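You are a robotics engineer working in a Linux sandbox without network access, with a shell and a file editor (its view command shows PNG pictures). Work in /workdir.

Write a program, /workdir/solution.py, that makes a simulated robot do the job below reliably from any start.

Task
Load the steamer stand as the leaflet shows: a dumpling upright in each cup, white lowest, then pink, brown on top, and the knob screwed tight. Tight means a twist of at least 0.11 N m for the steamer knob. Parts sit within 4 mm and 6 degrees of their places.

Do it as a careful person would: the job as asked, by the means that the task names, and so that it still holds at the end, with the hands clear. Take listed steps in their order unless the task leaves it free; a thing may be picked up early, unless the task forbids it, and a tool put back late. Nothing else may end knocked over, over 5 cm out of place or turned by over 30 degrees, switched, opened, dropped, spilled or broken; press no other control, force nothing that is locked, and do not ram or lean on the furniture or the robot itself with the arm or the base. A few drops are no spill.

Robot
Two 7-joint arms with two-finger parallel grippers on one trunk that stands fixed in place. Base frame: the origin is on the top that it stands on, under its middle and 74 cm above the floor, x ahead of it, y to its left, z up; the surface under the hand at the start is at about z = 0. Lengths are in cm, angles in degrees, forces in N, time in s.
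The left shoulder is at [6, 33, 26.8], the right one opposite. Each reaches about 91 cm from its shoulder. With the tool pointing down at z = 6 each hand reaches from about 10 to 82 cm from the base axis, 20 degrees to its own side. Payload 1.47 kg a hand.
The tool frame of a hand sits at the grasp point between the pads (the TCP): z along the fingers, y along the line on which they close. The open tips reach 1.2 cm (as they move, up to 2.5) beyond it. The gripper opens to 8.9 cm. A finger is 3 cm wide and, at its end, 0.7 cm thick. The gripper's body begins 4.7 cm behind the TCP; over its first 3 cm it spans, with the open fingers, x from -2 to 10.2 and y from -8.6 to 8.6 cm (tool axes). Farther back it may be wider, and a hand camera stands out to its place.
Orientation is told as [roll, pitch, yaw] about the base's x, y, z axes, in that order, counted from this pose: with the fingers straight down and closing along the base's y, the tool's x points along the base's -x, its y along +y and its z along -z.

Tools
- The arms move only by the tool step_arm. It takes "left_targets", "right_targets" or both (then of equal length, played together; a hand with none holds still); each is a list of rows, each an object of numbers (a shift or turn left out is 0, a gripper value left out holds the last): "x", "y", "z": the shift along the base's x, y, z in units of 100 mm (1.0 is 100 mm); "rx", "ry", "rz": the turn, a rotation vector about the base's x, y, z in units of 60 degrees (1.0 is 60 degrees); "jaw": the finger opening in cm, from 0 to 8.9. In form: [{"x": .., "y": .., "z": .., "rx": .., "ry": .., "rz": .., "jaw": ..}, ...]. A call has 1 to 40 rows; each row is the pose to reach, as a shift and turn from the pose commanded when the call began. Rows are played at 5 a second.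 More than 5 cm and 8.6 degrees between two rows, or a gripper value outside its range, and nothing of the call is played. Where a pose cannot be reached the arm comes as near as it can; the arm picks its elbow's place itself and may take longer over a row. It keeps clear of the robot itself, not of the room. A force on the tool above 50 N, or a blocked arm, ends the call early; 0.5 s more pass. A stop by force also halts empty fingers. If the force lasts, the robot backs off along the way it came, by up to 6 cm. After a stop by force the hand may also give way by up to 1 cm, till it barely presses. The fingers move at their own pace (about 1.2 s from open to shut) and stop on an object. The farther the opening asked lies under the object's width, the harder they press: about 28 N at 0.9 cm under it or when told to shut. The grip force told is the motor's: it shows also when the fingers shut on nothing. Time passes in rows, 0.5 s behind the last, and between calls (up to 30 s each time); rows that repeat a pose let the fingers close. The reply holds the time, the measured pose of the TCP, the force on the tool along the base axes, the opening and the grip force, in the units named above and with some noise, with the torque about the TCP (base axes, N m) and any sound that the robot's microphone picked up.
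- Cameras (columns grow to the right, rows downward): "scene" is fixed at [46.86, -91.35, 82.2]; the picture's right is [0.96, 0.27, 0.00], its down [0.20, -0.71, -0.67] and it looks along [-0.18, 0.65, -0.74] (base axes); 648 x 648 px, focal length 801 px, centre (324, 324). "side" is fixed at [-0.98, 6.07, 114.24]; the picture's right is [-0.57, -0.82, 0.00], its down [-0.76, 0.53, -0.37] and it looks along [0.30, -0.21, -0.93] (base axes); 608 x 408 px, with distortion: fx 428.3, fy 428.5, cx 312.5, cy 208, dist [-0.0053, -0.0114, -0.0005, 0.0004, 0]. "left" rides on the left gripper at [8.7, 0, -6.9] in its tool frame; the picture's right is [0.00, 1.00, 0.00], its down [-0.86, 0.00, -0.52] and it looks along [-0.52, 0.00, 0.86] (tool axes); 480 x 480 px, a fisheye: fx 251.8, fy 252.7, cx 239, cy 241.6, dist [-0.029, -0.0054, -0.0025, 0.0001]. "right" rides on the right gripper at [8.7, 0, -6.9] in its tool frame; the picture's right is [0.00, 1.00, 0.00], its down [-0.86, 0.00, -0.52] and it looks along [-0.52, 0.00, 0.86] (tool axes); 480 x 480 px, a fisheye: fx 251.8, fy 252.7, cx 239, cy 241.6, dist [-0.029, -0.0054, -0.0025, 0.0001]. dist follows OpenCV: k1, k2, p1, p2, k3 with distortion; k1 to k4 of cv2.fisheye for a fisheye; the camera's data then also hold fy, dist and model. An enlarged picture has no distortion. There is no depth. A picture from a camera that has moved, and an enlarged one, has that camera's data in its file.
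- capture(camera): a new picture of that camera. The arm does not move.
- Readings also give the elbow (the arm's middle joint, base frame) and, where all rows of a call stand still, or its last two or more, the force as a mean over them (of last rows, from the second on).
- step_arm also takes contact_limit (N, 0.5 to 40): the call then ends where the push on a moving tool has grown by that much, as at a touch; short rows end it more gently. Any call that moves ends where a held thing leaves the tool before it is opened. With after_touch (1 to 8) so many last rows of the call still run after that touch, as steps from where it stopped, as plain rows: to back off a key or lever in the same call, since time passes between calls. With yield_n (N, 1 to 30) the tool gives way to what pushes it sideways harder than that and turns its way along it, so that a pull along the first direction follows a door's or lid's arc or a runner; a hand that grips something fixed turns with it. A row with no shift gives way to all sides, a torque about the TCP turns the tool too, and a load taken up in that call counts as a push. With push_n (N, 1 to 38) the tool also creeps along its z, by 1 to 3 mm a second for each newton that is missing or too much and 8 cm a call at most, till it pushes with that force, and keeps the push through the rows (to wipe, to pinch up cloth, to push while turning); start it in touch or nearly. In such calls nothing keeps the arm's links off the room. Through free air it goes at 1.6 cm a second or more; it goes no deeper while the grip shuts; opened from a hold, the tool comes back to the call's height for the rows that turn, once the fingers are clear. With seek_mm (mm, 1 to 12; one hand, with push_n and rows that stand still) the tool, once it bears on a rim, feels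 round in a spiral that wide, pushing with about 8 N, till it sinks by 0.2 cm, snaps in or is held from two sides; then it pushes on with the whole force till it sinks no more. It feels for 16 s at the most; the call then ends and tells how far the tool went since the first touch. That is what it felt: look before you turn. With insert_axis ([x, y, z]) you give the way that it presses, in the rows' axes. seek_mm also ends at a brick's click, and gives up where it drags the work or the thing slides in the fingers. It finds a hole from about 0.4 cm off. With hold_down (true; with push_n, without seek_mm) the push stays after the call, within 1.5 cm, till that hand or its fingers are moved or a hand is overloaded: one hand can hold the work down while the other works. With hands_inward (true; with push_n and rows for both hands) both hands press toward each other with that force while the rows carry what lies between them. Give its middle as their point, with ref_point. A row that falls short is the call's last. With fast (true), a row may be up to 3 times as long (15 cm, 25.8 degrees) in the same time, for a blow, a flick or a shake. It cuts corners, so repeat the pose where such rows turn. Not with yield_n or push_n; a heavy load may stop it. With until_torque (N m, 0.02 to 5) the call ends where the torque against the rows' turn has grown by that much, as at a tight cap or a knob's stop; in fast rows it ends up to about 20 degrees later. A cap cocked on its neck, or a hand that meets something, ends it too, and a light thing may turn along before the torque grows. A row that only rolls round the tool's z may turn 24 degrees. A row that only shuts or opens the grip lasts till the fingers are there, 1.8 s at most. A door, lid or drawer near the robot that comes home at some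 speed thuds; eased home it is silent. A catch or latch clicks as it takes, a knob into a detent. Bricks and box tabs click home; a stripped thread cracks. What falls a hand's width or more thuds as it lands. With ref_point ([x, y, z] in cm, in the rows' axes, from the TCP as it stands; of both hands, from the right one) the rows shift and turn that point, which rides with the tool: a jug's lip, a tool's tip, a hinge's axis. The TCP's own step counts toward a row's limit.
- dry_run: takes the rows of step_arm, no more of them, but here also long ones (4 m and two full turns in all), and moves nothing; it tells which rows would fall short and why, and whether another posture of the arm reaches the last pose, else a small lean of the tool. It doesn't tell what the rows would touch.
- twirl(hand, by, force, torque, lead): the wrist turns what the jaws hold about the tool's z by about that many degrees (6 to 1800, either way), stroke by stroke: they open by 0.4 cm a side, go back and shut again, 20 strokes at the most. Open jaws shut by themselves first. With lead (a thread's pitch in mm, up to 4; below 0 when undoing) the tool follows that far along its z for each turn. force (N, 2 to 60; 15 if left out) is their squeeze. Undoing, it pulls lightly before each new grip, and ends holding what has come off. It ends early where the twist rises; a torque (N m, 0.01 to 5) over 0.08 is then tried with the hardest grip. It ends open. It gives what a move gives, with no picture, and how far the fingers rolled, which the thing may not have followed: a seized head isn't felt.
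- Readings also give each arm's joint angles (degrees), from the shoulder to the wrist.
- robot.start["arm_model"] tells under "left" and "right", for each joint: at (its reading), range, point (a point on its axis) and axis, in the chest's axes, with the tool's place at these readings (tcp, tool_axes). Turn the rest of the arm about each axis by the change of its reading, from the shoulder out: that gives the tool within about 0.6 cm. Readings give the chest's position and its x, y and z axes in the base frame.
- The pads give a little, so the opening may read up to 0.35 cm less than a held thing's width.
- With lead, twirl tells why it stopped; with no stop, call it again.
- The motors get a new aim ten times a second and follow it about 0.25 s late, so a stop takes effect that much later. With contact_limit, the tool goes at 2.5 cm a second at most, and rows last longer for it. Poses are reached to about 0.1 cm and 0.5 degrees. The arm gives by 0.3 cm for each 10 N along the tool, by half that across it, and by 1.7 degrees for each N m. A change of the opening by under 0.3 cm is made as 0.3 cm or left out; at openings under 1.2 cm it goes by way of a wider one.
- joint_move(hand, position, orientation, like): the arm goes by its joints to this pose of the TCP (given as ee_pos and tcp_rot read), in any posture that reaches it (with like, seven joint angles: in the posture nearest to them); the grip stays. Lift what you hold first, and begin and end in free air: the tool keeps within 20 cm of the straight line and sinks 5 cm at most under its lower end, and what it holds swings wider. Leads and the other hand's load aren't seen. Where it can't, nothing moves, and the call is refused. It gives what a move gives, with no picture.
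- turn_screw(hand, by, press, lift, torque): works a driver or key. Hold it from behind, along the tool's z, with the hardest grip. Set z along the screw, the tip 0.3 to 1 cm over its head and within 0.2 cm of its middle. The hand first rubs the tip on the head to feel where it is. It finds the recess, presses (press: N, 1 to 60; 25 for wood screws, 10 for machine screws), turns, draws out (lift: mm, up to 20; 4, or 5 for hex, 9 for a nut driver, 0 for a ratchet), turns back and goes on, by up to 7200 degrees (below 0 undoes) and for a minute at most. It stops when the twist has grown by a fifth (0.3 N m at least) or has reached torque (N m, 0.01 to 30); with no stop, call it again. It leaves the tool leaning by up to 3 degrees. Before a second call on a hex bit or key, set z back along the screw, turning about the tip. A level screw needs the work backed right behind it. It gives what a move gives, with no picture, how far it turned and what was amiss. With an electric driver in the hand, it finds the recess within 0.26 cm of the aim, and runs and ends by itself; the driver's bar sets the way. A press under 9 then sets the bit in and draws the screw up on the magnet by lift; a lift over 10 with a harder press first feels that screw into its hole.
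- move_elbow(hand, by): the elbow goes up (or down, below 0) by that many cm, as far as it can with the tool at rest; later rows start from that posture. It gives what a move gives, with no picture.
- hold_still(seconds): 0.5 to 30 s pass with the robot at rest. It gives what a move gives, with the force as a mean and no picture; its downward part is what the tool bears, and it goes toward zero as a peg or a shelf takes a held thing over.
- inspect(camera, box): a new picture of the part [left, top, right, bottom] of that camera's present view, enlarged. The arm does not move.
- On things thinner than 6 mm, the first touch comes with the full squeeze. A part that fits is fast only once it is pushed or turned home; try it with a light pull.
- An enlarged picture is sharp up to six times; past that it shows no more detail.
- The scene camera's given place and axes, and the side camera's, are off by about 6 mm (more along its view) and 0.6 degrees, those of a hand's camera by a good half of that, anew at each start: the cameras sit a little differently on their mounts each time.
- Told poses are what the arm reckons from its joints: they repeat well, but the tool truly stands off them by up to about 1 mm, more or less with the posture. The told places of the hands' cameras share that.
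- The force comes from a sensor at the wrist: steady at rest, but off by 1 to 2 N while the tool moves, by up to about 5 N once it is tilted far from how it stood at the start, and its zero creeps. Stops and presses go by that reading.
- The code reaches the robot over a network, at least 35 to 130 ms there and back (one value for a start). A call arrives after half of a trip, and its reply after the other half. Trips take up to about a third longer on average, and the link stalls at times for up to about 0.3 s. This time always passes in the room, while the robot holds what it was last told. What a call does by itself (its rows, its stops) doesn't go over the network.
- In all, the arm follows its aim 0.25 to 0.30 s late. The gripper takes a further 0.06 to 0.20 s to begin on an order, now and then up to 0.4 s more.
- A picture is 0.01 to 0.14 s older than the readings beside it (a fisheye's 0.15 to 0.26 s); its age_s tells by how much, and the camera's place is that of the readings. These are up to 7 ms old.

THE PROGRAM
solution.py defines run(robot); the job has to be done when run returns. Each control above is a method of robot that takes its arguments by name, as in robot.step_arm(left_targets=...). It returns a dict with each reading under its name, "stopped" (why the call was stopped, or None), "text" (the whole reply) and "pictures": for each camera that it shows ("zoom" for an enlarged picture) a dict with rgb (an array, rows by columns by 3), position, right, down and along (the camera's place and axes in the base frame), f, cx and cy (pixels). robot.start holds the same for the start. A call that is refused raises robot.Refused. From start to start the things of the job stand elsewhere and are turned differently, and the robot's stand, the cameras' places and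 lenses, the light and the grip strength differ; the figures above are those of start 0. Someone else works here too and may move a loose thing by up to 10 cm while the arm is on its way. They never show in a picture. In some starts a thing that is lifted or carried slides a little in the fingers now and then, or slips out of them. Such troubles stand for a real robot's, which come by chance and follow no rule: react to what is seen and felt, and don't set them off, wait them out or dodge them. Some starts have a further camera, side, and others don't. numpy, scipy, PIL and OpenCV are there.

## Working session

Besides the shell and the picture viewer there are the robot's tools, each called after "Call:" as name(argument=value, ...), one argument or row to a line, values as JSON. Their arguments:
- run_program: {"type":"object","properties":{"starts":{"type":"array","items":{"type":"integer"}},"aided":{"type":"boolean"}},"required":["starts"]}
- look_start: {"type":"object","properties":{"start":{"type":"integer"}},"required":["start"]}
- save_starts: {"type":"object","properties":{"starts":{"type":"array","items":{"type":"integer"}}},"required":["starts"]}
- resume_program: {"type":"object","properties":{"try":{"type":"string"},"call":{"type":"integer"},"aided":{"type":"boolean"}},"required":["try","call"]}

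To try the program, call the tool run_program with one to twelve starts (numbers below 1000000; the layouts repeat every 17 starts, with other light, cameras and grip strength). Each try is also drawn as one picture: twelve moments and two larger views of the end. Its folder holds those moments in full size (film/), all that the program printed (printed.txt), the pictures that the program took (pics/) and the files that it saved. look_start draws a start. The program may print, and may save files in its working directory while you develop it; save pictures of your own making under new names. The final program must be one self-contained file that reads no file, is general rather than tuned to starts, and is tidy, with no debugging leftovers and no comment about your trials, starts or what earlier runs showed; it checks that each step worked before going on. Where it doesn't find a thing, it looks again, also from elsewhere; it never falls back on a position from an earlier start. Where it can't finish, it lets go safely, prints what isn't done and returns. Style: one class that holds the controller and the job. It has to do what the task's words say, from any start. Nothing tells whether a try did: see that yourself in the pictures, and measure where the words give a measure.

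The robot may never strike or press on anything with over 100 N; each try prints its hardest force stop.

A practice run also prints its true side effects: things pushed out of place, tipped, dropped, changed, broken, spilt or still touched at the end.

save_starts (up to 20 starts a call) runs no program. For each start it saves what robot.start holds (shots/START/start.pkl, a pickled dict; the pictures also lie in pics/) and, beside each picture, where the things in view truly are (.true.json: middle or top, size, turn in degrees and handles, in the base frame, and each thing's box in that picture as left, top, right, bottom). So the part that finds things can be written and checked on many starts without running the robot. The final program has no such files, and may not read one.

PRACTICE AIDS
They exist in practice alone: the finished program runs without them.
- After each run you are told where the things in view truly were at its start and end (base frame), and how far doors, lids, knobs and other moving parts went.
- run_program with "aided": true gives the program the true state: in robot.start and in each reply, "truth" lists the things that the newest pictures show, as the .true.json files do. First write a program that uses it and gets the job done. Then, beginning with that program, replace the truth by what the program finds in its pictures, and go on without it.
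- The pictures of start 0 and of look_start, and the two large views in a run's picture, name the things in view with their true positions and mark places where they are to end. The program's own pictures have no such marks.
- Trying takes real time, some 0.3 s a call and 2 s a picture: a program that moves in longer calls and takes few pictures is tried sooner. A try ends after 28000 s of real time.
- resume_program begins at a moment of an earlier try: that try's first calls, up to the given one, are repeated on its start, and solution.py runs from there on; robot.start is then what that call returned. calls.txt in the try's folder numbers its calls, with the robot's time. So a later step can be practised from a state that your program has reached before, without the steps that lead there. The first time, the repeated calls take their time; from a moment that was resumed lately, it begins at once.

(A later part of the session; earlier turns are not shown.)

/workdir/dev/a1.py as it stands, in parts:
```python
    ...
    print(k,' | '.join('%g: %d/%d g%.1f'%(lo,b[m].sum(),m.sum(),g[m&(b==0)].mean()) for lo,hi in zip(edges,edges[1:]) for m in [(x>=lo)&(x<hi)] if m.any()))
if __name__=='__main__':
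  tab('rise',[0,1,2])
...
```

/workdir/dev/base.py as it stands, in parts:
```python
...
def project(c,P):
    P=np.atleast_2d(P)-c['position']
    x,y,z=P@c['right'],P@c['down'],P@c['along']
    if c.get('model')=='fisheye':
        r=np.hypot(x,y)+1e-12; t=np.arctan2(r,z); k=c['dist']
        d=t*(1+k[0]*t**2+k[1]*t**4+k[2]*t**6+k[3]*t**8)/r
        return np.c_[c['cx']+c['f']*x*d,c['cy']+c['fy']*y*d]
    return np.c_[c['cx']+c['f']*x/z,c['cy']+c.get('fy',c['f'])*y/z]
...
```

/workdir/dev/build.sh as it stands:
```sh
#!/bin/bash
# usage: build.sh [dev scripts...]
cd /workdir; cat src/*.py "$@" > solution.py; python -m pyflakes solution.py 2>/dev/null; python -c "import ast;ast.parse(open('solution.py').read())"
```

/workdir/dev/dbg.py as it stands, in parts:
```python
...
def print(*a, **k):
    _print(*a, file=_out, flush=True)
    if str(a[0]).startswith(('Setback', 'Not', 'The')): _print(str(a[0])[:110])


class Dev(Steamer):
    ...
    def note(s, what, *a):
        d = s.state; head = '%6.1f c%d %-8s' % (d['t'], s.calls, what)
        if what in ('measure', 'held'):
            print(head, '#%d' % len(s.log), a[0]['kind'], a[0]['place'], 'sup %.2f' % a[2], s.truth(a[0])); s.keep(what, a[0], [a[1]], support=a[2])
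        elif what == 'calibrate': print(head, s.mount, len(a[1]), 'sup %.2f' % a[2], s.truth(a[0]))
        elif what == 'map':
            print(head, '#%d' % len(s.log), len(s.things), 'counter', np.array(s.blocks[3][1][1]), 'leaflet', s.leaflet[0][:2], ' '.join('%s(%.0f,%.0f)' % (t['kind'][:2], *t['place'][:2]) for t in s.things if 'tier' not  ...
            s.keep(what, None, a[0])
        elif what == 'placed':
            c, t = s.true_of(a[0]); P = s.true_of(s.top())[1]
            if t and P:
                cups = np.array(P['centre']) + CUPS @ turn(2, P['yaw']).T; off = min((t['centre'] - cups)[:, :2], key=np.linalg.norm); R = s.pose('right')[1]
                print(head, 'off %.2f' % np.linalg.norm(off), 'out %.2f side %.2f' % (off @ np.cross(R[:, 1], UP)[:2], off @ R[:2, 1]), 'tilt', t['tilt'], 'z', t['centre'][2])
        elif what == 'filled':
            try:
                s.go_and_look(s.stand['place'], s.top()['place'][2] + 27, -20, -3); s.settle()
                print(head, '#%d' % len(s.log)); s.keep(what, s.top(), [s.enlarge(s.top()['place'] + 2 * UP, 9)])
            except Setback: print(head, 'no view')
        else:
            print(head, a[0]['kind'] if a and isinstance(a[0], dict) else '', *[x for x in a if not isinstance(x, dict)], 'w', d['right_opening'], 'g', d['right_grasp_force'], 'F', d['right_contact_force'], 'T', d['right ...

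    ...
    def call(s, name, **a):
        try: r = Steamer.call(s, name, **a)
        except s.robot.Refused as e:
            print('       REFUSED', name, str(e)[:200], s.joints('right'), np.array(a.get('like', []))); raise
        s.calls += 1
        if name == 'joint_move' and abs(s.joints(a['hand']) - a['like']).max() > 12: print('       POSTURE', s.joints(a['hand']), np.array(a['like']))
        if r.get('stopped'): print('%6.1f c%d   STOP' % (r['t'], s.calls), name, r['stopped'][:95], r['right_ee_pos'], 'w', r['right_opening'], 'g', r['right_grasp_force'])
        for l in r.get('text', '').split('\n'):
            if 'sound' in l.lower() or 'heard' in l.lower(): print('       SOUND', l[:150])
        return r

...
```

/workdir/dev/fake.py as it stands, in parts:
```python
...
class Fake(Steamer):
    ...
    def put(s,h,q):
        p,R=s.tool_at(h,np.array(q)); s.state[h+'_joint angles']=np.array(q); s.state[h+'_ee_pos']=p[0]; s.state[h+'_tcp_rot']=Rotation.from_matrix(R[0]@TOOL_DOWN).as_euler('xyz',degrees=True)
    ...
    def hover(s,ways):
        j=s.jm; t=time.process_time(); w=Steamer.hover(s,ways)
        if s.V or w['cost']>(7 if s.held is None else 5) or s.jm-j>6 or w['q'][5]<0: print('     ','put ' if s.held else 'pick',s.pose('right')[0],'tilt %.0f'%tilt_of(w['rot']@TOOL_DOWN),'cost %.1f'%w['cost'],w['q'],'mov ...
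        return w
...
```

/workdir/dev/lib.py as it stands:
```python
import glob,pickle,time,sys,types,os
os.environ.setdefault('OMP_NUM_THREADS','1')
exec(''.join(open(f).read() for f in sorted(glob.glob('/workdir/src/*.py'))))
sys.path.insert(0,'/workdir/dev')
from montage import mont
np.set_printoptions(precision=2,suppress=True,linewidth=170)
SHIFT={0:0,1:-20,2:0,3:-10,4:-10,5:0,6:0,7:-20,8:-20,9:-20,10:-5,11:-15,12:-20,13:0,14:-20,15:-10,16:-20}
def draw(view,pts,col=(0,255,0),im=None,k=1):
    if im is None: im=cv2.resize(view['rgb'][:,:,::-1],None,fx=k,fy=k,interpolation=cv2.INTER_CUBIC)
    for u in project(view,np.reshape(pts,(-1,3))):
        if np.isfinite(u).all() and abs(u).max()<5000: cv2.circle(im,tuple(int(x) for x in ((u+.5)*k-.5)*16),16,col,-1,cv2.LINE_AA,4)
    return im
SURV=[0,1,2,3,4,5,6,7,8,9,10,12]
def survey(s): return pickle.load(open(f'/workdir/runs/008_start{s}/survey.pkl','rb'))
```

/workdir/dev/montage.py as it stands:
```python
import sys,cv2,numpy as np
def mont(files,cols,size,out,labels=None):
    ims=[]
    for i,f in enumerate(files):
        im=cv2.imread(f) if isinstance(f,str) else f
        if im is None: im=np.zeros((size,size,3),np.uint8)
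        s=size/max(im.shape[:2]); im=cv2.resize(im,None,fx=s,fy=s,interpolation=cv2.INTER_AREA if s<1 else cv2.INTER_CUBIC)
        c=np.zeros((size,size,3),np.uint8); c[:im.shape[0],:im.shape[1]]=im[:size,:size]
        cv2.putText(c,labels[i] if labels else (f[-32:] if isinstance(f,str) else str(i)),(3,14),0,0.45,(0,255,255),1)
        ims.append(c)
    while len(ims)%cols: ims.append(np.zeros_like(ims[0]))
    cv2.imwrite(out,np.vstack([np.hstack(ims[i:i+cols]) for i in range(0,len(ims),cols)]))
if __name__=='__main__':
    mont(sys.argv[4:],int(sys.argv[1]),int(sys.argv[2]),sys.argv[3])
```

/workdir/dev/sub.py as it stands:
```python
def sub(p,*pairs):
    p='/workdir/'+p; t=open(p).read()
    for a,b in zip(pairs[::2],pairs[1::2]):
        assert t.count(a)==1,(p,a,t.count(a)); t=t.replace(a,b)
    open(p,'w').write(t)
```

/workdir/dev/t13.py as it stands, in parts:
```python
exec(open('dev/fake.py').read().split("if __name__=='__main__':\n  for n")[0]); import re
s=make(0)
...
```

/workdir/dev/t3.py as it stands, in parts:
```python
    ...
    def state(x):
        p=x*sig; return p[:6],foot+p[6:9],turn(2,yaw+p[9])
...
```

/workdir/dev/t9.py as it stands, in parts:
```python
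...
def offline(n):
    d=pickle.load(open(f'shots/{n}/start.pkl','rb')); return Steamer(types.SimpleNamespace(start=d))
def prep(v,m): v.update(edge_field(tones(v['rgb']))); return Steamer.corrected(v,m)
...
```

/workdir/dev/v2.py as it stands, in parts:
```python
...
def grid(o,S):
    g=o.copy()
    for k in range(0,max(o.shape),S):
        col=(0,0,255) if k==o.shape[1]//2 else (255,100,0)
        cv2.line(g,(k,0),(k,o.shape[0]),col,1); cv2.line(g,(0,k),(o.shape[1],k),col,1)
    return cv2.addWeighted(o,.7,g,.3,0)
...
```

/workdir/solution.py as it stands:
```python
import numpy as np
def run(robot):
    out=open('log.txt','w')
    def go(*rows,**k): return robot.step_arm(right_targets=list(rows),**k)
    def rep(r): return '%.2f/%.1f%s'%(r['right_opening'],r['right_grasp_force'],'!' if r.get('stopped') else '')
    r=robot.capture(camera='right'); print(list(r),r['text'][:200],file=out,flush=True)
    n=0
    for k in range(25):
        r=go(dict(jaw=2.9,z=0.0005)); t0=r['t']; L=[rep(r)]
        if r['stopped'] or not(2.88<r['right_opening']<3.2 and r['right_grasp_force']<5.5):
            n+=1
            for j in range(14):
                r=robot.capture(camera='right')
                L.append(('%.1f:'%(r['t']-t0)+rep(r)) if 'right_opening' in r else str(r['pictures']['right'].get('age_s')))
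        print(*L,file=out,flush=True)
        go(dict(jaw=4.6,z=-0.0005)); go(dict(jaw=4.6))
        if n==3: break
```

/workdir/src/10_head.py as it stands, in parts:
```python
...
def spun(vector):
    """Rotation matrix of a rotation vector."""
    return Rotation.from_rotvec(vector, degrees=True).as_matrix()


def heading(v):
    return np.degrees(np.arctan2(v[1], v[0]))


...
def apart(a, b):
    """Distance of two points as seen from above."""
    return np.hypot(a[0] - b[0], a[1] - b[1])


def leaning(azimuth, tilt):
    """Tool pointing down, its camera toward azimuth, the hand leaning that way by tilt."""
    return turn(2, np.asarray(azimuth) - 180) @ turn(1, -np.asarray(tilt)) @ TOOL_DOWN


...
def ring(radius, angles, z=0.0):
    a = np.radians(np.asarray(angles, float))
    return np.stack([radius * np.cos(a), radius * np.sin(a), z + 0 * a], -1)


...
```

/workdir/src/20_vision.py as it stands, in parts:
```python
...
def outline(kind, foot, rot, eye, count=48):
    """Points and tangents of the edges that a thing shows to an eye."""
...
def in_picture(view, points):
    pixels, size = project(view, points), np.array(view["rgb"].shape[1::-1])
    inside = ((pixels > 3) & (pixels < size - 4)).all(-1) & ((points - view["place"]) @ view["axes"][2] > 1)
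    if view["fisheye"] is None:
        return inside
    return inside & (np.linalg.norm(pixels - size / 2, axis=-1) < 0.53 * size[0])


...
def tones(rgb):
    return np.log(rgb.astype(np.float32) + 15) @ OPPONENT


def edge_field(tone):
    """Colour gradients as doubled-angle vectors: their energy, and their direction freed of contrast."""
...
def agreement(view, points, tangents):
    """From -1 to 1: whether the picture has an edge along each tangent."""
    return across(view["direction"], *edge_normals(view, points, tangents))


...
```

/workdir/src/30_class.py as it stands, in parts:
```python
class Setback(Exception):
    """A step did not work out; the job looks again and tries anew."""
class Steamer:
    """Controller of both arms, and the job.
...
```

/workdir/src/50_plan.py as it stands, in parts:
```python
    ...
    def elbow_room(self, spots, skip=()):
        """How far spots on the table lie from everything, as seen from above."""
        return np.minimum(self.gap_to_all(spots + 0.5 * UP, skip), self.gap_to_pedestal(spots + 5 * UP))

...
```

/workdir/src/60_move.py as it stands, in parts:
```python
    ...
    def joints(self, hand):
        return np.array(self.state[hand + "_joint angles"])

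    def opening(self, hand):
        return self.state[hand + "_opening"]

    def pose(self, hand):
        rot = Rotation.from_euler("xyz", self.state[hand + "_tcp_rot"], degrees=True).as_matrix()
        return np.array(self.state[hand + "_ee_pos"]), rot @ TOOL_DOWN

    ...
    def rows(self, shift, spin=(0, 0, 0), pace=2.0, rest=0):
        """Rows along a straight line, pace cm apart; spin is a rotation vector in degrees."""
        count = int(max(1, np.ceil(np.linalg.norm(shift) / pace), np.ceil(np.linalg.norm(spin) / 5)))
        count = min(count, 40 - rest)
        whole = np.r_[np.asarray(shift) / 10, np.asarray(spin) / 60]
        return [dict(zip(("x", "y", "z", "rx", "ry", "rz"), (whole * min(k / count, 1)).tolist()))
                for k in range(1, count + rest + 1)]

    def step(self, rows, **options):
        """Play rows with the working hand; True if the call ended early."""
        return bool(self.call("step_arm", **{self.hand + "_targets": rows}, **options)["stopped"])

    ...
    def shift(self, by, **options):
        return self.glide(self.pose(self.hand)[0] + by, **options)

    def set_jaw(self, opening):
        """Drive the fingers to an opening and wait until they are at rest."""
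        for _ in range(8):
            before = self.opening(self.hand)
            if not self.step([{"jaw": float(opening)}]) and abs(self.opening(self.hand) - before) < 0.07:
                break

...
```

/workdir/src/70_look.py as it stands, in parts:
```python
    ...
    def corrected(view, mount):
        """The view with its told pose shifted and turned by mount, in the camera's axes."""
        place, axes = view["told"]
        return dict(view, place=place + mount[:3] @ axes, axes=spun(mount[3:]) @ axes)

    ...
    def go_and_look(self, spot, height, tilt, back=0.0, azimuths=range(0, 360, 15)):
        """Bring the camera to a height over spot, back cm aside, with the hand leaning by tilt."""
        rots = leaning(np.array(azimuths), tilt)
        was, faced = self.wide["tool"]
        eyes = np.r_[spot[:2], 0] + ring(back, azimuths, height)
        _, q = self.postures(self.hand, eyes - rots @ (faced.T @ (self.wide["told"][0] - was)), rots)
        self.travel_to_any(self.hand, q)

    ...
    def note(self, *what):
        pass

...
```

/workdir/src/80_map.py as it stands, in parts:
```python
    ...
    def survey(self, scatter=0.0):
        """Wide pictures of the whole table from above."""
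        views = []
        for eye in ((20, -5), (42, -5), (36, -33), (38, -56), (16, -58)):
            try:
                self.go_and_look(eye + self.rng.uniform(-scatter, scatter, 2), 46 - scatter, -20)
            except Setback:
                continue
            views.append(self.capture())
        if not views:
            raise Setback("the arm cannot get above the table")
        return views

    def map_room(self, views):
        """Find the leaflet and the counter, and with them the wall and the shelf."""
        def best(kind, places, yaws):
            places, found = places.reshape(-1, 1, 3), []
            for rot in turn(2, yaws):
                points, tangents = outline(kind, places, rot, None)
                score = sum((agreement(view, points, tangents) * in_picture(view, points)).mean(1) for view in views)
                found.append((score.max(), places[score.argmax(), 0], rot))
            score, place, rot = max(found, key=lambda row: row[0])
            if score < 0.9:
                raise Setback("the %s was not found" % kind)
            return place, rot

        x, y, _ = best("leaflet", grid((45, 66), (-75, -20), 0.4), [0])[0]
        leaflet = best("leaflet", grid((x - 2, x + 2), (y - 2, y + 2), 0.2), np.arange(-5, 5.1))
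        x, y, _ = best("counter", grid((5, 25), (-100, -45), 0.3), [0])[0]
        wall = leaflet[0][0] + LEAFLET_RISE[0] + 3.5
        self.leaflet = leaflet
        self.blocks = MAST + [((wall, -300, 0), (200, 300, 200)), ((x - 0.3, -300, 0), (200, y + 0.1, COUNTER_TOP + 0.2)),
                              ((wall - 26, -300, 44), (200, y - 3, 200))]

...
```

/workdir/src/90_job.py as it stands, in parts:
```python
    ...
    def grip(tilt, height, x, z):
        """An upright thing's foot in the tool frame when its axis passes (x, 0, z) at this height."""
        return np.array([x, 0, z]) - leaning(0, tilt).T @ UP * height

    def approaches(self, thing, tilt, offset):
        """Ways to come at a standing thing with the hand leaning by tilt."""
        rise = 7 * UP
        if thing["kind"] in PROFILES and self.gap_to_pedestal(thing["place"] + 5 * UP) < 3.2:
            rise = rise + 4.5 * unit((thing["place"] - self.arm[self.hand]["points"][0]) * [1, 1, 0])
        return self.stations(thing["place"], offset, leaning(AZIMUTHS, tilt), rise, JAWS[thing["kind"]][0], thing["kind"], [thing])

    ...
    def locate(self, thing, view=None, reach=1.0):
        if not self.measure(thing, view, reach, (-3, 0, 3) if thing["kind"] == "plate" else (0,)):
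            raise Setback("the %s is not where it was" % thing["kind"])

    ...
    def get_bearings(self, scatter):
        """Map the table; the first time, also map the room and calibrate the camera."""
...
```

View /tmp/v.png

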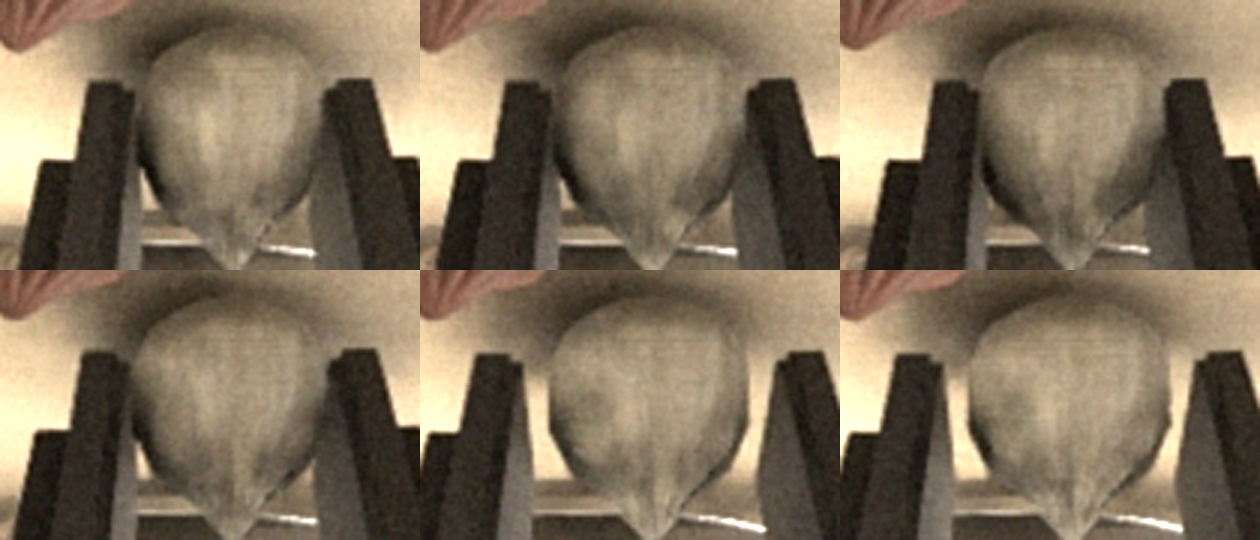

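```bash
cd /workdir && cat > dev/a2.py <<'E'
exec(open('dev/a1.py').read().split("if __name__")[0])
import matplotlib; matplotlib.use('Agg'); import matplotlib.pyplot as plt
fig,ax=plt.subplots(2,3,figsize=(14,8))
for j,st in enumerate(('start0','start2','start6')):
    for r,c in ((0,'b'),(1,'g')):
        S=[d for d in D if st+'/' in d['f'] and d['rise']==r]
        for bad in (0,1):
            T=[d for d in S if d['bad']==bad]
            ax[0,j].plot([d['ask'] for d in T],[np.mean([x[0] for x in d['R'][1:]])-d['ask'] for d in T],c+('x' if bad else '.'))
            ax[1,j].plot([np.mean([x[0] for x in d['R'][1:]])-d['ask'] for d in T],[np.mean([x[1] for x in d['R'][1:]]) for d in T],c+('x' if bad else '.'))
    ax[0,j].set_ylim(-.1,.4); ax[1,j].set_xlim(-.1,.4); ax[1,j].set_ylim(0,8); ax[0,j].set_title(st); ax[0,j].grid(); ax[1,j].grid()
plt.tight_layout(); plt.savefig('/tmp/v.png',dpi=80)
S=[d for d in D if 'start2/' in d['f']]
print(' '.join('%d%s'%(round(100*(d['w']-d['ask'])),'X' if d['bad'] else '') for d in S))
E
python dev/a2.py 027
```

```text
runs/027_start10/log.txt # the hand fell short of its aim
runs/027_start6/log.txt # the hand fell short of its aim
919 0.03482045701849837Traceback (most recent call last):
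  File "/workdir/dev/a2.py", line 2, in <module>
    import matplotlib; matplotlib.use('Agg'); import matplotlib.pyplot as plt
    ^^^^^^^^^^^^^^^^^
ModuleNotFoundError: No module named 'matplotlib'
```

View /tmp/v.png

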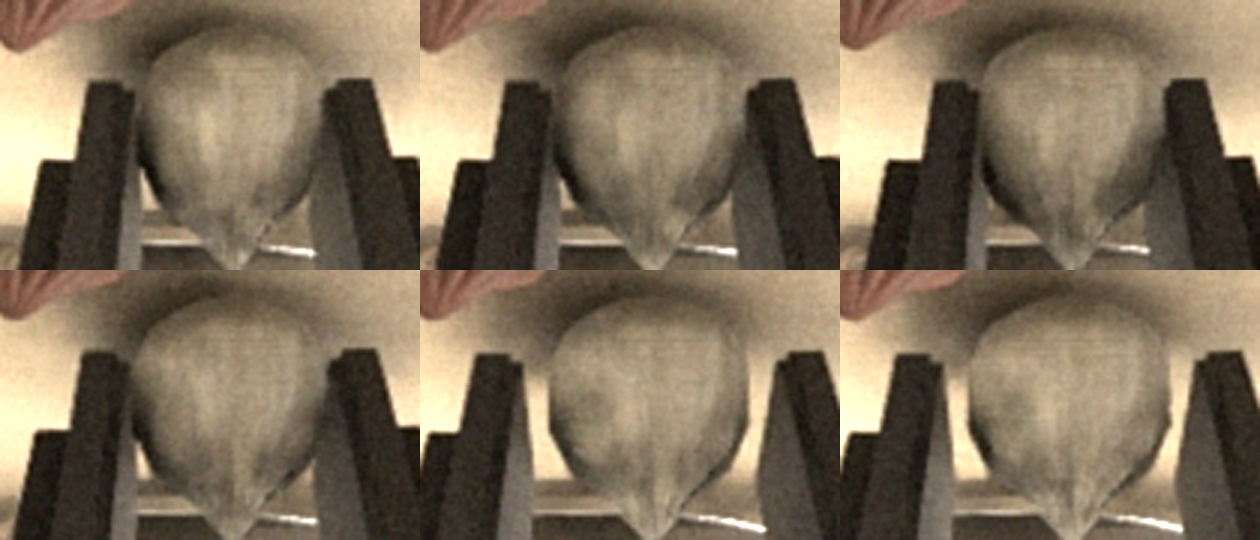

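```bash
cd /workdir && cat > dev/a2.py <<'E'
exec(open('dev/a1.py').read().split("if __name__")[0])
for st in ('start0/','start2/','start6/'):
    S=[d for d in D if st in d['f']]
    print(st,' '.join('%.1f%s'%(d['g']-(4.15-10*(d['ask']-2.9)+.5*np.cos(np.radians(10*d['yaw']))),'X' if d['bad'] else '') for d in S[:(240 if '2' in st else 25)]))
for st in ('start0/','start2/'):
    S=[d for d in D if st in d['f'] and not d['bad']]
    e=np.array([np.mean([x[0] for x in d['R'][1:]])-d['ask'] for d in S]); g=np.array([np.mean([x[1] for x in d['R'][1:]]) for d in S])
    print(st,[(round(lo,2),int(m.sum()),round(float(g[m].mean()),1),round(float(g[m].std()),1)) for lo in np.arange(-.04,.36,.04).tolist() for m in [(e>=lo)&(e<lo+.04)] if m.any()])
E
python dev/a2.py 027
```

```text
runs/027_start10/log.txt # the hand fell short of its aim
runs/027_start6/log.txt # the hand fell short of its aim
919 0.03482045701849837
start0/ 0.1 0.5 -0.1 -0.6 0.1 -0.3 -0.7 -0.0 -0.0 -0.4 0.0 -0.6 0.1 -0.4 -0.7 0.4 -0.1 -0.0 -0.7 -0.5 -0.3 -0.5 0.6 -0.2 -0.3
start2/ -0.9 -0.4 -0.5 -0.8 0.1 -1.1 -0.5 -0.7 -0.2 -0.4 -0.2 -0.3 -1.1 -0.4 -0.2 0.0 -1.0 -0.4 -0.3 -5.2X -0.4 -0.5 -0.7 3.9X -0.8 -0.4 -0.3 -1.3 -0.8 -0.2 -1.2 -0.8 -0.8X -0.8 -0.8 -0.6 0.3X 4.0X -2.6 -1.8 -1.6 -4.2X -1.6 -1.9 -1.6 0.1X -1.8 -1.9 -2.0 -1.5 -2.4 -1.0 -2.1 -2.2 -1.6 -4.6X -1.8 -1.9 -1.9 -2.5 -1.8 -2.2 -1.8 -0.7 -2.7X -1.7 -2.5 -2.0 -2.1 -2.2 -1.6 -2.4 -1.9 -3.8X -2.3X -2.3 -1.9 -3.1 -2.3 -2.4 -0.3 -2.7X -0.5 -0.1 -0.9 -0.6 -0.2 -1.1 -0.7 -0.1 -1.4X -1.1 -1.1 -1.1 -0.6 -1.1 -1.0 -0.9 -0.5 -0.3X -0.8 -1.1 -0.8 -0.5 -0.8 -0.6 -0.2 -0.6 -0.8 -1.0 -0.5 -0.9 -0.9 -4.2X -0.2 -0.9 -0.4 -1.2X -2.1X -1.7 -1.0 -1.6 -2.1 -3.4 -1.4 -1.7 -2.3 -4.2X -1.9 -2.8X -1.4 -2.8 -2.9 -2.8 -2.4 -0.9 -1.9 -1.7 -2.5 -2.3 -2.2 -2.6 -2.5 -1.8 -3.2X -2.5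 -3.1 -2.1 -2.8X -4.2X -1.1X -2.1 -2.3 -2.3 -1.7 -3.0 -2.6 -2.3 -1.6 -2.3 -0.4 -1.5 -0.8 -0.5 -0.2 -0.3 -0.4 -0.3 -1.0X -0.1 -0.5 -0.4 -0.6 -0.5 -1.2X -0.2 -0.3 -0.7 -1.0 -0.5 -1.5 -0.5 -2.6X -0.9 -1.4 -0.4 -0.8 -0.6 -0.4 -0.6 -0.9 -0.9 -0.5 -0.3 -0.6 -0.5 -1.1 -1.2 -0.6 -0.1 -1.2 -0.8 -3.6X -1.3 -0.7 -1.8X -1.2 -1.0 -0.5 -2.2 -1.1 -1.4 -1.1 -1.9 -0.9 -1.4 -0.3 -1.6 -1.5 -2.5X -0.8 -0.8 -1.3 -1.0 -0.9X -0.9 -1.3 -0.9 -1.9 -1.2 -1.0 -1.3 -1.1X -2.0 -1.1 -0.6 -0.6 -1.8 -1.7 -1.3
start6/ -0.3 0.3 0.9 0.6 -0.4 -0.3 -0.4 0.4 0.3 -0.3 -0.9X -0.1 -1.6 -0.6 -1.1 0.1 -0.7 0.3 -1.0 -0.3 0.0 -0.5 0.4 -0.1 -0.8
start0/ [(0.04, 2, 2.9, 0.3), (0.08, 18, 2.8, 0.6), (0.12, 62, 3.2, 0.7), (0.16, 67, 3.9, 0.8), (0.2, 62, 4.6, 0.7), (0.24, 17, 5.5, 0.7), (0.28, 12, 5.7, 0.7)]
start2/ [(-0.04, 1, 1.3, 0.0), (0.0, 17, 1.7, 0.8), (0.04, 39, 2.2, 0.8), (0.08, 44, 2.9, 0.7), (0.12, 52, 3.6, 0.8), (0.16, 30, 4.3, 0.9), (0.2, 20, 4.7, 0.8), (0.24, 5, 5.4, 0.6)]
```

```bash
cd /workdir && nproc; for d in runs/024* runs/027* runs/026* runs/028*; do echo $d $(stat -c '%y' $d/solution.py | cut -c12-19) $(stat -c '%y' $d/log.txt | cut -c12-19) $(stat -c '%y' $d/film.png | cut -c12-19) $(grep -c "inspect\|capture" $d/calls.txt) $(wc -l < $d/calls.txt) $(ls -t --time-style=+%T -l $d/pics 2>/dev/null | awk 'NR==2{a=$6} END{print $6,a}'); done; grep -h cpu runs/024*/log.txt
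```

```text
2
runs/024_start0 20:52:18 21:01:50 00:00:00 122 459 00:00:00 00:00:00
runs/024_start3 20:52:17 21:02:50 00:00:00 129 500 00:00:00 00:00:00
runs/024_start8 20:52:16 20:56:29 00:00:00 67 216 00:00:00 00:00:00
runs/027_start0 21:21:00 21:46:51 00:00:00 13 1611 00:00:00 00:00:00
runs/027_start10 21:21:00 21:42:56 00:00:00 13 1367 00:00:00 00:00:00
runs/027_start2 21:21:00 21:47:14 00:00:00 13 1619 00:00:00 00:00:00
runs/027_start6 21:21:00 21:45:55 00:00:00 13 1587 00:00:00 00:00:00
runs/026_start8 21:07:54 21:14:59 00:00:00 20 553
runs/028_start8 21:49:48 21:51:02 00:00:00 63 180 00:00:00 00:00:00
cpu 19.660509671
cpu 22.500546116
cpu 21.330505037
```

```bash
cd /workdir && cat > dev/show.py <<'E'
exec(open('/workdir/dev/lib.py').read())
def load(run): return pickle.load(open(glob.glob(f'/workdir/runs/{run}/log.pkl')[0],'rb'))
def thaw(v):
    rgb=cv2.imdecode(v['rgb'],1); return dict(v,rgb=rgb,**edge_field(tones(rgb)))
def show(run,ids,size=400):
    L=load(run); ims=[]
    for i in ids:
        e=L[i]; t=e['thing']
        for v in map(thaw,e['views']):
            im=draw(v,outline(t['kind'],t['place'],t['rot'],v['place'])[0] if t else np.zeros((1,3)),k=2)
            cv2.putText(im,'%s #%d %s'%(run[-8:],i,e['what']),(5,30),0,1,(0,255,255),2); ims.append(cv2.resize(im,(size,size),interpolation=cv2.INTER_AREA))
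    return ims
def sheet(ims,cols=3,out='/tmp/v.png'):
    while len(ims)%cols: ims.append(0*ims[0])
    cv2.imwrite(out,np.vstack([np.hstack(ims[i:i+cols]) for i in range(0,len(ims),cols)]))
if __name__=='__main__':
    ims=[]
    for a in sys.argv[1:]:
        r,i=a.split(':'); ims+=show(r,[int(x) for x in i.split(',')])
    sheet(ims)
E
python dev/show.py 024_start8:1
```

```text
(no output)
```

View /tmp/v.png

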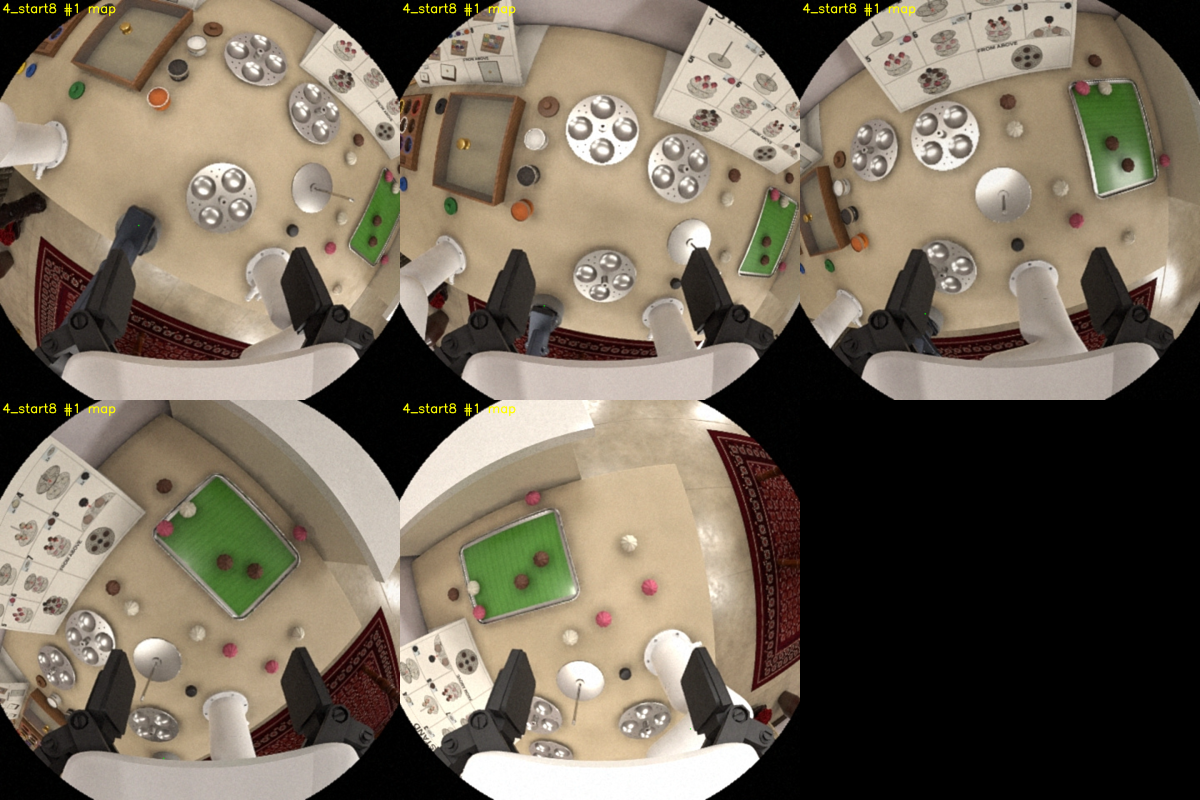

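```bash
cd /workdir && ls runs/008_start*/survey.pkl | wc -l; cat dev/t9.py | head -40; cat > dev/t15.py <<'E'
exec(open('dev/show.py').read().split("if __name__")[0])
for run in sys.argv[1:]:
    e=[e for e in load(run) if e['what']=='map'][0]; views=[thaw(v) for v in e['views']]
    P=grid((5,25),(-100,-45),0.3); pts,tg=outline('counter',P.reshape(-1,1,3),np.eye(3),None)
    A=np.array([agreement(v,pts,tg)*in_picture(v,pts) for v in views])
    S=A.mean(2).sum(0).reshape(P.shape[:2]); best=S.max(0)
    parts=[A[...,a:b].mean(2).sum(0).reshape(P.shape[:2]) for a,b in ((0,20),(20,30),(30,40),(40,56))]
    pk=[j for j in np.argsort(-best) if best[j]==best[max(j-6,0):j+7].max()][:4]
    print(run,'leaflet',e['leaflet'][0][:2])
    for j in pk: i=S[:,j].argmax(); print('   ',P[i,j,:2],round(float(best[j]),2),np.array([p[i,j] for p in parts]))
E
python dev/t15.py 024_start8 024_start0 024_start3
```

```text
12
exec(open('dev/lib.py').read())
def offline(n):
    d=pickle.load(open(f'shots/{n}/start.pkl','rb')); return Steamer(types.SimpleNamespace(start=d))
def prep(v,m): v.update(edge_field(tones(v['rgb']))); return Steamer.corrected(v,m)
if __name__=='__main__':
  for n in SURV:
    o=survey(n); s=offline(n); s.mount=pickle.load(open(f'dev/mount{n}.pkl','rb'))*float(sys.argv[1]); V=[prep(v,s.mount) for v in o['survey']]; t0=time.time()
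    s.map_room(V); t1=time.time(); s.map_things(V)
    T=[(t['name'].replace('steamer ','').replace(' dumpling',''),np.array([*t['centre'][:2],t['foot_top_z'][0]]),t['yaw']) for t in o['truth']]
    err=[min([np.linalg.norm(t['place']-c) for t in s.things if t['kind']==k]+[99]) for k,c,y in T]
    yaw=[wrap(heading(min(s.loose('plate'),key=lambda t:apart(t['place'],c))['rot'][:,0])-y,90) for k,c,y in T if k=='plate']
    print(n,len(s.things),'maxerr %.2f'%max(err),np.array(yaw),'leaflet',s.leaflet[0]-[0,SHIFT[n],0],'%.0f'%heading(s.leaflet[1][:,0]),'counter %.1f %.1f'%(s.blocks[3][0][0],s.blocks[3][1][1]-SHIFT[n]),'tray',s.tray[0]-[0,SHIFT[n],0],'%.0f'%heading(s.tray[1][:,0]),'%.1f+%.1fs'%(t1-t0,time.time()-t1))
    s.mount=np.zeros(6); pl=min(s.loose('plate'),key=lambda t:apart(t['place'],o['calib'][0][0]['place']))
    f,R,sup=s.fit(pl,[prep(v,s.mount) for _,v in o['calib']],np.diag([1,1,.01,0,0,10])[:,[0,1,2,5]],1.1,True); print('     mount',s.mount,f-o['calib'][0][0]['place'],'%.2f'%sup)
024_start8 leaflet [ 55.4 -56.6]
    [  7.7 -54.4] 1.27 [1.02 1.14 1.98 1.21]
    [ 11.6 -81.1] 0.88 [0.78 0.85 2.42 0.06]
    [  7.7 -46.3] 0.68 [0.38 0.67 0.04 1.47]
    [ 14.9 -71.5] 0.5 [ 0.85  0.82  0.37 -0.03]
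024_start0 leaflet [ 54.8 -35.6]
    [ 11.6 -60.1] 1.68 [1.68 1.69 2.47 1.16]
    [  7.7 -54.1] 0.81 [0.52 0.53 1.89 0.68]
    [ 11.6 -63.4] 0.72 [0.07 0.84 1.26 1.14]
    [ 11.6 -66.7] 0.44 [0.26 0.25 0.05 1.04]
024_start3 leaflet [ 55. -46.]
    [ 11.9 -69.7] 2.1 [2.54 2.09 2.68 1.18]
    [ 11.9 -64.9] 1.37 [1.3  1.29 1.73 1.28]
    [  7.7 -45.1] 0.8 [0.41 0.82 1.8  0.64]
    [ 12.2 -79. ] 0.4 [-0.04 -0.03  1.44  0.57]
```

```bash
cd /workdir && python - <<'E'
exec(open('dev/sub.py').read())
sub('src/80_map.py','''        for eye in ((20, -5), (42, -5), (36, -33), (38, -56), (16, -58)):
            try:
                self.go_and_look(eye + self.rng.uniform(-scatter, scatter, 2), 46 - scatter, -20)
''','''        for eye in ((20, -5), (42, -5), (36, -33), (38, -56), (18, -60)):
            try:
                self.go_and_look(eye + self.rng.uniform(-scatter, scatter, 2), 46 - scatter, -20,
                                 azimuths=range(-120, -40, 15) if eye[1] < -50 else range(0, 360, 15))
''','''                score = sum((agreement(view, points, tangents) * in_picture(view, points)).mean(1) for view in views)
''','''                score = sum((agreement(view, points, tangents) * in_picture(view, points)
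                             * (project(view, points)[..., 1] < 0.62 * len(view["rgb"]))).mean(1) for view in views)
''','''            if score < 0.9:
                raise Setback("the %s was not found" % kind)
''','''            self.note("room", kind, score, place)
            if score < 0.6:
                raise Setback("the %s was not found" % kind)
''','grid((5, 25), (-100, -45), 0.3)','grid((5, 25), (y - 36, y - 15), 0.3)')
E
cat > dev/t15.py <<'E'
exec(open('dev/show.py').read().split("if __name__")[0]); exec(open('dev/t9.py').read().split("if __name__")[0])
Steamer.note=lambda s,*a: print(*a[1:],end=' | ')
for run in ('024_start8','024_start0','024_start3'):
    e=[e for e in load(run) if e['what']=='map'][0]; offline(0).map_room([thaw(v) for v in e['views']]); print(run)
for n in SURV:
    s=offline(n); s.map_room([prep(v,s.mount) for v in survey(n)['survey']]); print(n,SHIFT[n])
exec(open('dev/fake.py').read().split("if __name__")[0])
d=pickle.load(open('shots/8/start.pkl','rb')); s=Fake(types.SimpleNamespace(start=d,Refused=KeyError)); s.put('left',PARKED)
s.capture=lambda: print(s.joints('right'),s.jm,'%.0f'%heading(s.pose('right')[1][:,0])) or 1
s.survey()
E
python dev/t15.py | sed 's/\(\.[0-9][0-9]\)[0-9]*/\1/g'
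```

```text
leaflet 1.78 [ 54.6 -55.4   0. ] | leaflet 1.89 [ 55.4 -56.6   0. ] | counter 0.76 [ 10.4 -80.9   0. ] | 024_start8
leaflet 1.44 [ 55.  -35.8   0. ] | leaflet 1.46 [ 55.  -35.6   0. ] | counter 1.61 [ 11.6 -60.1   0. ] | 024_start0
leaflet 1.96 [ 55.  -45.8   0. ] | leaflet 2.02 [ 55. -46.   0.] | counter 1.93 [ 11.9 -69.8   0. ] | 024_start3
leaflet 1.49 [ 55.  -35.8   0. ] | leaflet 1.52 [ 54.8 -35.2   0. ] | counter 1.94 [ 11.6 -60.1   0. ] | 0 0
leaflet 1.76 [ 54.2 -57.4   0. ] | leaflet 1.92 [ 54.  -57.4   0. ] | counter 1.19 [ 11.6 -79.9   0. ] | 1 -20
leaflet 1.23 [ 54.6 -34.2   0. ] | leaflet 1.28 [ 55.  -34.8   0. ] | counter 1.24 [ 13.1 -59.4   0. ] | 2 0
leaflet 1.59 [ 55.  -46.2   0. ] | leaflet 1.65 [ 55.2 -46.4   0. ] | counter 1.36 [ 12.2 -69.9   0. ] | 3 -10
leaflet 1.94 [ 55.8 -47.8   0. ] | leaflet 2.00 [ 55.6 -47.6   0. ] | counter 1.23 [ 11.3 -70.6   0. ] | 4 -10
leaflet 1.54 [ 54.6 -36.2   0. ] | leaflet 1.61 [ 54.8 -36.2   0. ] | counter 1.76 [ 11.6 -59.9   0. ] | 5 0
leaflet 1.63 [ 54.6 -36.2   0. ] | leaflet 1.65 [ 54.8 -36.4   0. ] | counter 2.05 [ 11.6 -60.2   0. ] | 6 0
leaflet 1.57 [ 54.6 -55.4   0. ] | leaflet 1.61 [ 54.8 -55.2   0. ] | counter 1.05 [ 12.2 -79.7   0. ] | 7 -20
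leaflet 1.61 [ 54.6 -55.    0. ] | leaflet 1.61 [ 54.6 -55.    0. ] | counter 1.07 [ 11.9 -79.9   0. ] | 8 -20
leaflet 1.93 [ 55.4 -55.4   0. ] | leaflet 1.98 [ 55.2 -55.4   0. ] | counter 1.16 [ 11.3 -80.6   0. ] | 9 -20
leaflet 1.42 [ 54.6 -39.8   0. ] | leaflet 1.46 [ 55.2 -40.4   0. ] | counter 1.22 [ 11.6 -65.    0. ] | 10 -5
leaflet 1.95 [ 55.  -56.2   0. ] | leaflet 1.96 [ 54.8 -56.    0. ] | counter 1.21 [ 11.6 -79.9   0. ] | 12 -20Traceback (most recent call last):
  File "/workdir/dev/t15.py", line 7, in <module>
    exec(open('dev/fake.py').read().split("if __name__")[0])
    ~~~~^^^^^^^^^^^^^^^^^^^^^^^^^^^^^^^^^^^^^^^^^^^^^^^^^^^^
  File "<string>", line 1
    exec(open('dev/t9.py').read().split("
                                        ^
SyntaxError: unterminated string literal (detected at line 1)
```

```bash
cd /workdir && python - <<'E'
exec(open('dev/sub.py').read())
sub('src/80_map.py','''        def best(kind, places, yaws):
''','''        views = [self.corrected(view, self.mount) for view in views]

        def best(kind, places, yaws):
''')
E
cat > dev/t15.py <<'E'
exec(open('dev/fake.py').read().split("\nif __name__")[0]); exec(open('dev/show.py').read().split("\nif __name__")[0].split('\n',1)[1]); np.set_printoptions(precision=1)
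Steamer.note=lambda s,*a: print('%.2f'%a[2],a[3][:2],end=' | ') if a[1]=='counter' else 0
for run in ('024_start8','024_start0','024_start3'):
    e=[e for e in load(run) if e['what']=='map'][1]; s=offline(0); s.mount=e['mount']; s.map_room([thaw(v) for v in e['views']]); print(run)
for n in SURV:
    s=offline(n); s.mount=pickle.load(open(f'dev/mount{n}.pkl','rb')); s.map_room([prep(v,s.mount) for v in survey(n)['survey']]); print(SHIFT[n],end='   ')
d=pickle.load(open('shots/8/start.pkl','rb')); s=Fake(types.SimpleNamespace(start=d,Refused=KeyError)); s.put('left',PARKED)
s.capture=lambda: print(s.joints('right'),s.jm,'%.0f'%heading(s.pose('right')[1][:,0])) or 1
s.survey()
E
python dev/t15.py
cat > dev/e11.py <<'E'


def run(robot):
    s = Dev(robot); Dev.note = Steamer.note; Dev.call = Steamer.call
    rng = np.random.default_rng(int(robot.start['right_ee_pos'][0] * 100))
    def go(*rows): s.step(list(rows)); return (s.opening('right'), s.state['right_grasp_force'], bool(s.state['stopped']), s.state['right_contact_force'][2])
    def true(p): return min([t for t in s.state['truth'] if 'dumpling' in t['name']], key=lambda t: apart(t['centre'], p))
    def row(shift, spin=(0, 0, 0), **k): return dict(zip(('x', 'y', 'z', 'rx', 'ry', 'rz'), np.r_[np.array(shift) / 10, np.array(spin) / 60].tolist()), **k)
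    s.get_bearings(0); print('# counter', s.blocks[3])
    D = sorted([t for t in s.things if t['kind'] in COLOURS], key=lambda t: -min(s.elbow_room(t['place'], [t]), 6) + apart(t['place'], (36, -33)) / 30)
    for i, d in enumerate(D[:6]):
        try:
            s.set_jaw(4.6)
            way = s.hover(s.approaches(d, 20, s.grip(20, .85, .85, 2.45)))
            s.locate(d, reach=1.2)
            az = heading(way['rot'][:, 0]); s.shift(-5 * UP)
            for k in range(28):
                t = true(d['place']); d['place'][:2] = t['centre'][:2]
                if t['tilt'] > 10 or s.state['t'] > 1100: break
                v = dict(proc=str(rng.choice(list('ALCDR'))), h=float(rng.choice([.55, .85])), ask=float(rng.choice([2.7, 2.9, 3.15])))
                rot = leaning(az, 20); off = s.grip(20, v['h'], .85, 2.45)
                if v['proc'] == 'R': rot = spun(ring(7, az)) @ rot; off = np.array([.85, 0, 2.45]) - rot.T @ UP * v['h']
                goal = d['place'] - rot @ off + 0.15 * UP * (v['proc'] == 'C')
                here, facing = s.pose('right'); spin = Rotation.from_matrix(rot @ facing.T).as_rotvec(degrees=True)
                go(row((goal - here) / 2, spin / 2), row(goal - here, spin), *[row(goal - here, spin, jaw=3.8)] * (v['proc'] == 'D'))
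                J = dict(jaw=v['ask'])
                if v['proc'] == 'L': R = [go(J, row(.5 * UP), row(1.2 * UP))]
                elif v['proc'] == 'C': R = [go(row(-.05 * UP, **J), row(-.1 * UP), row(-.15 * UP))]
                else: R = [go(J)]
                R += [go({}, {})]
                t = true(d['place'])
                print(repr(dict(v, i=i, R=R, z=round(float(t['centre'][2] - d['place'][2] - 1.6), 1), tl=t['tilt'], kind=d['kind'])))
                down = goal + 0.1 * UP - s.pose('right')[0]
                go(*[row(down * f) for f in (.5, 1, 1)] * (v['proc'] == 'L'), row(down * (v['proc'] == 'L'), jaw=4.6))
                if s.opening('right') < 4.5: go(dict(jaw=4.6))
            s.shift(7 * UP)
        except Setback as e: print('#', e); s.step(s.rows(7 * UP))
        if s.state['t'] > 1100: break
E
dev/build.sh dev/dbg.py dev/e11.py
```

```text
1.13 [ 11.6 -80.4] | 024_start8
1.67 [ 11.6 -60.1] | 024_start0
1.93 [ 11.6 -70.3] | 024_start3
1.96 [ 11.3 -60. ] | 0   1.21 [ 11.9 -80.2] | -20   1.75 [ 11.6 -60. ] | 0   1.36 [ 11.9 -70.3] | -10   1.29 [ 11.6 -70.3] | -10   1.75 [ 11.3 -60.3] | 0   2.14 [ 11.6 -60.1] | 0   1.11 [ 11.6 -80.1] | -20   1.10 [ 11.6 -80.1] | -20   1.23 [ 11.6 -80. ] | -20   1.40 [ 11.6 -65.2] | -5   1.24 [ 11.6 -80.4] | -20   [ 61.1 -55.1  12.6 140.3  -2.4  78.6  40. ] 2 30
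[ 39.6 -28.4   5.2 126.9  -8.1  64.1  32. ] 3 15
[  7.6 -62.    2.1 144.3  -6.2  79.4  24. ] 4 -15
[-29.5 -43.4  -1.1 136.9  -6.2  67.1  16. ] 5 -45
[-51.1 -60.2   1.6 143.1 -11.4  81.7  40. ] 6 -90
```

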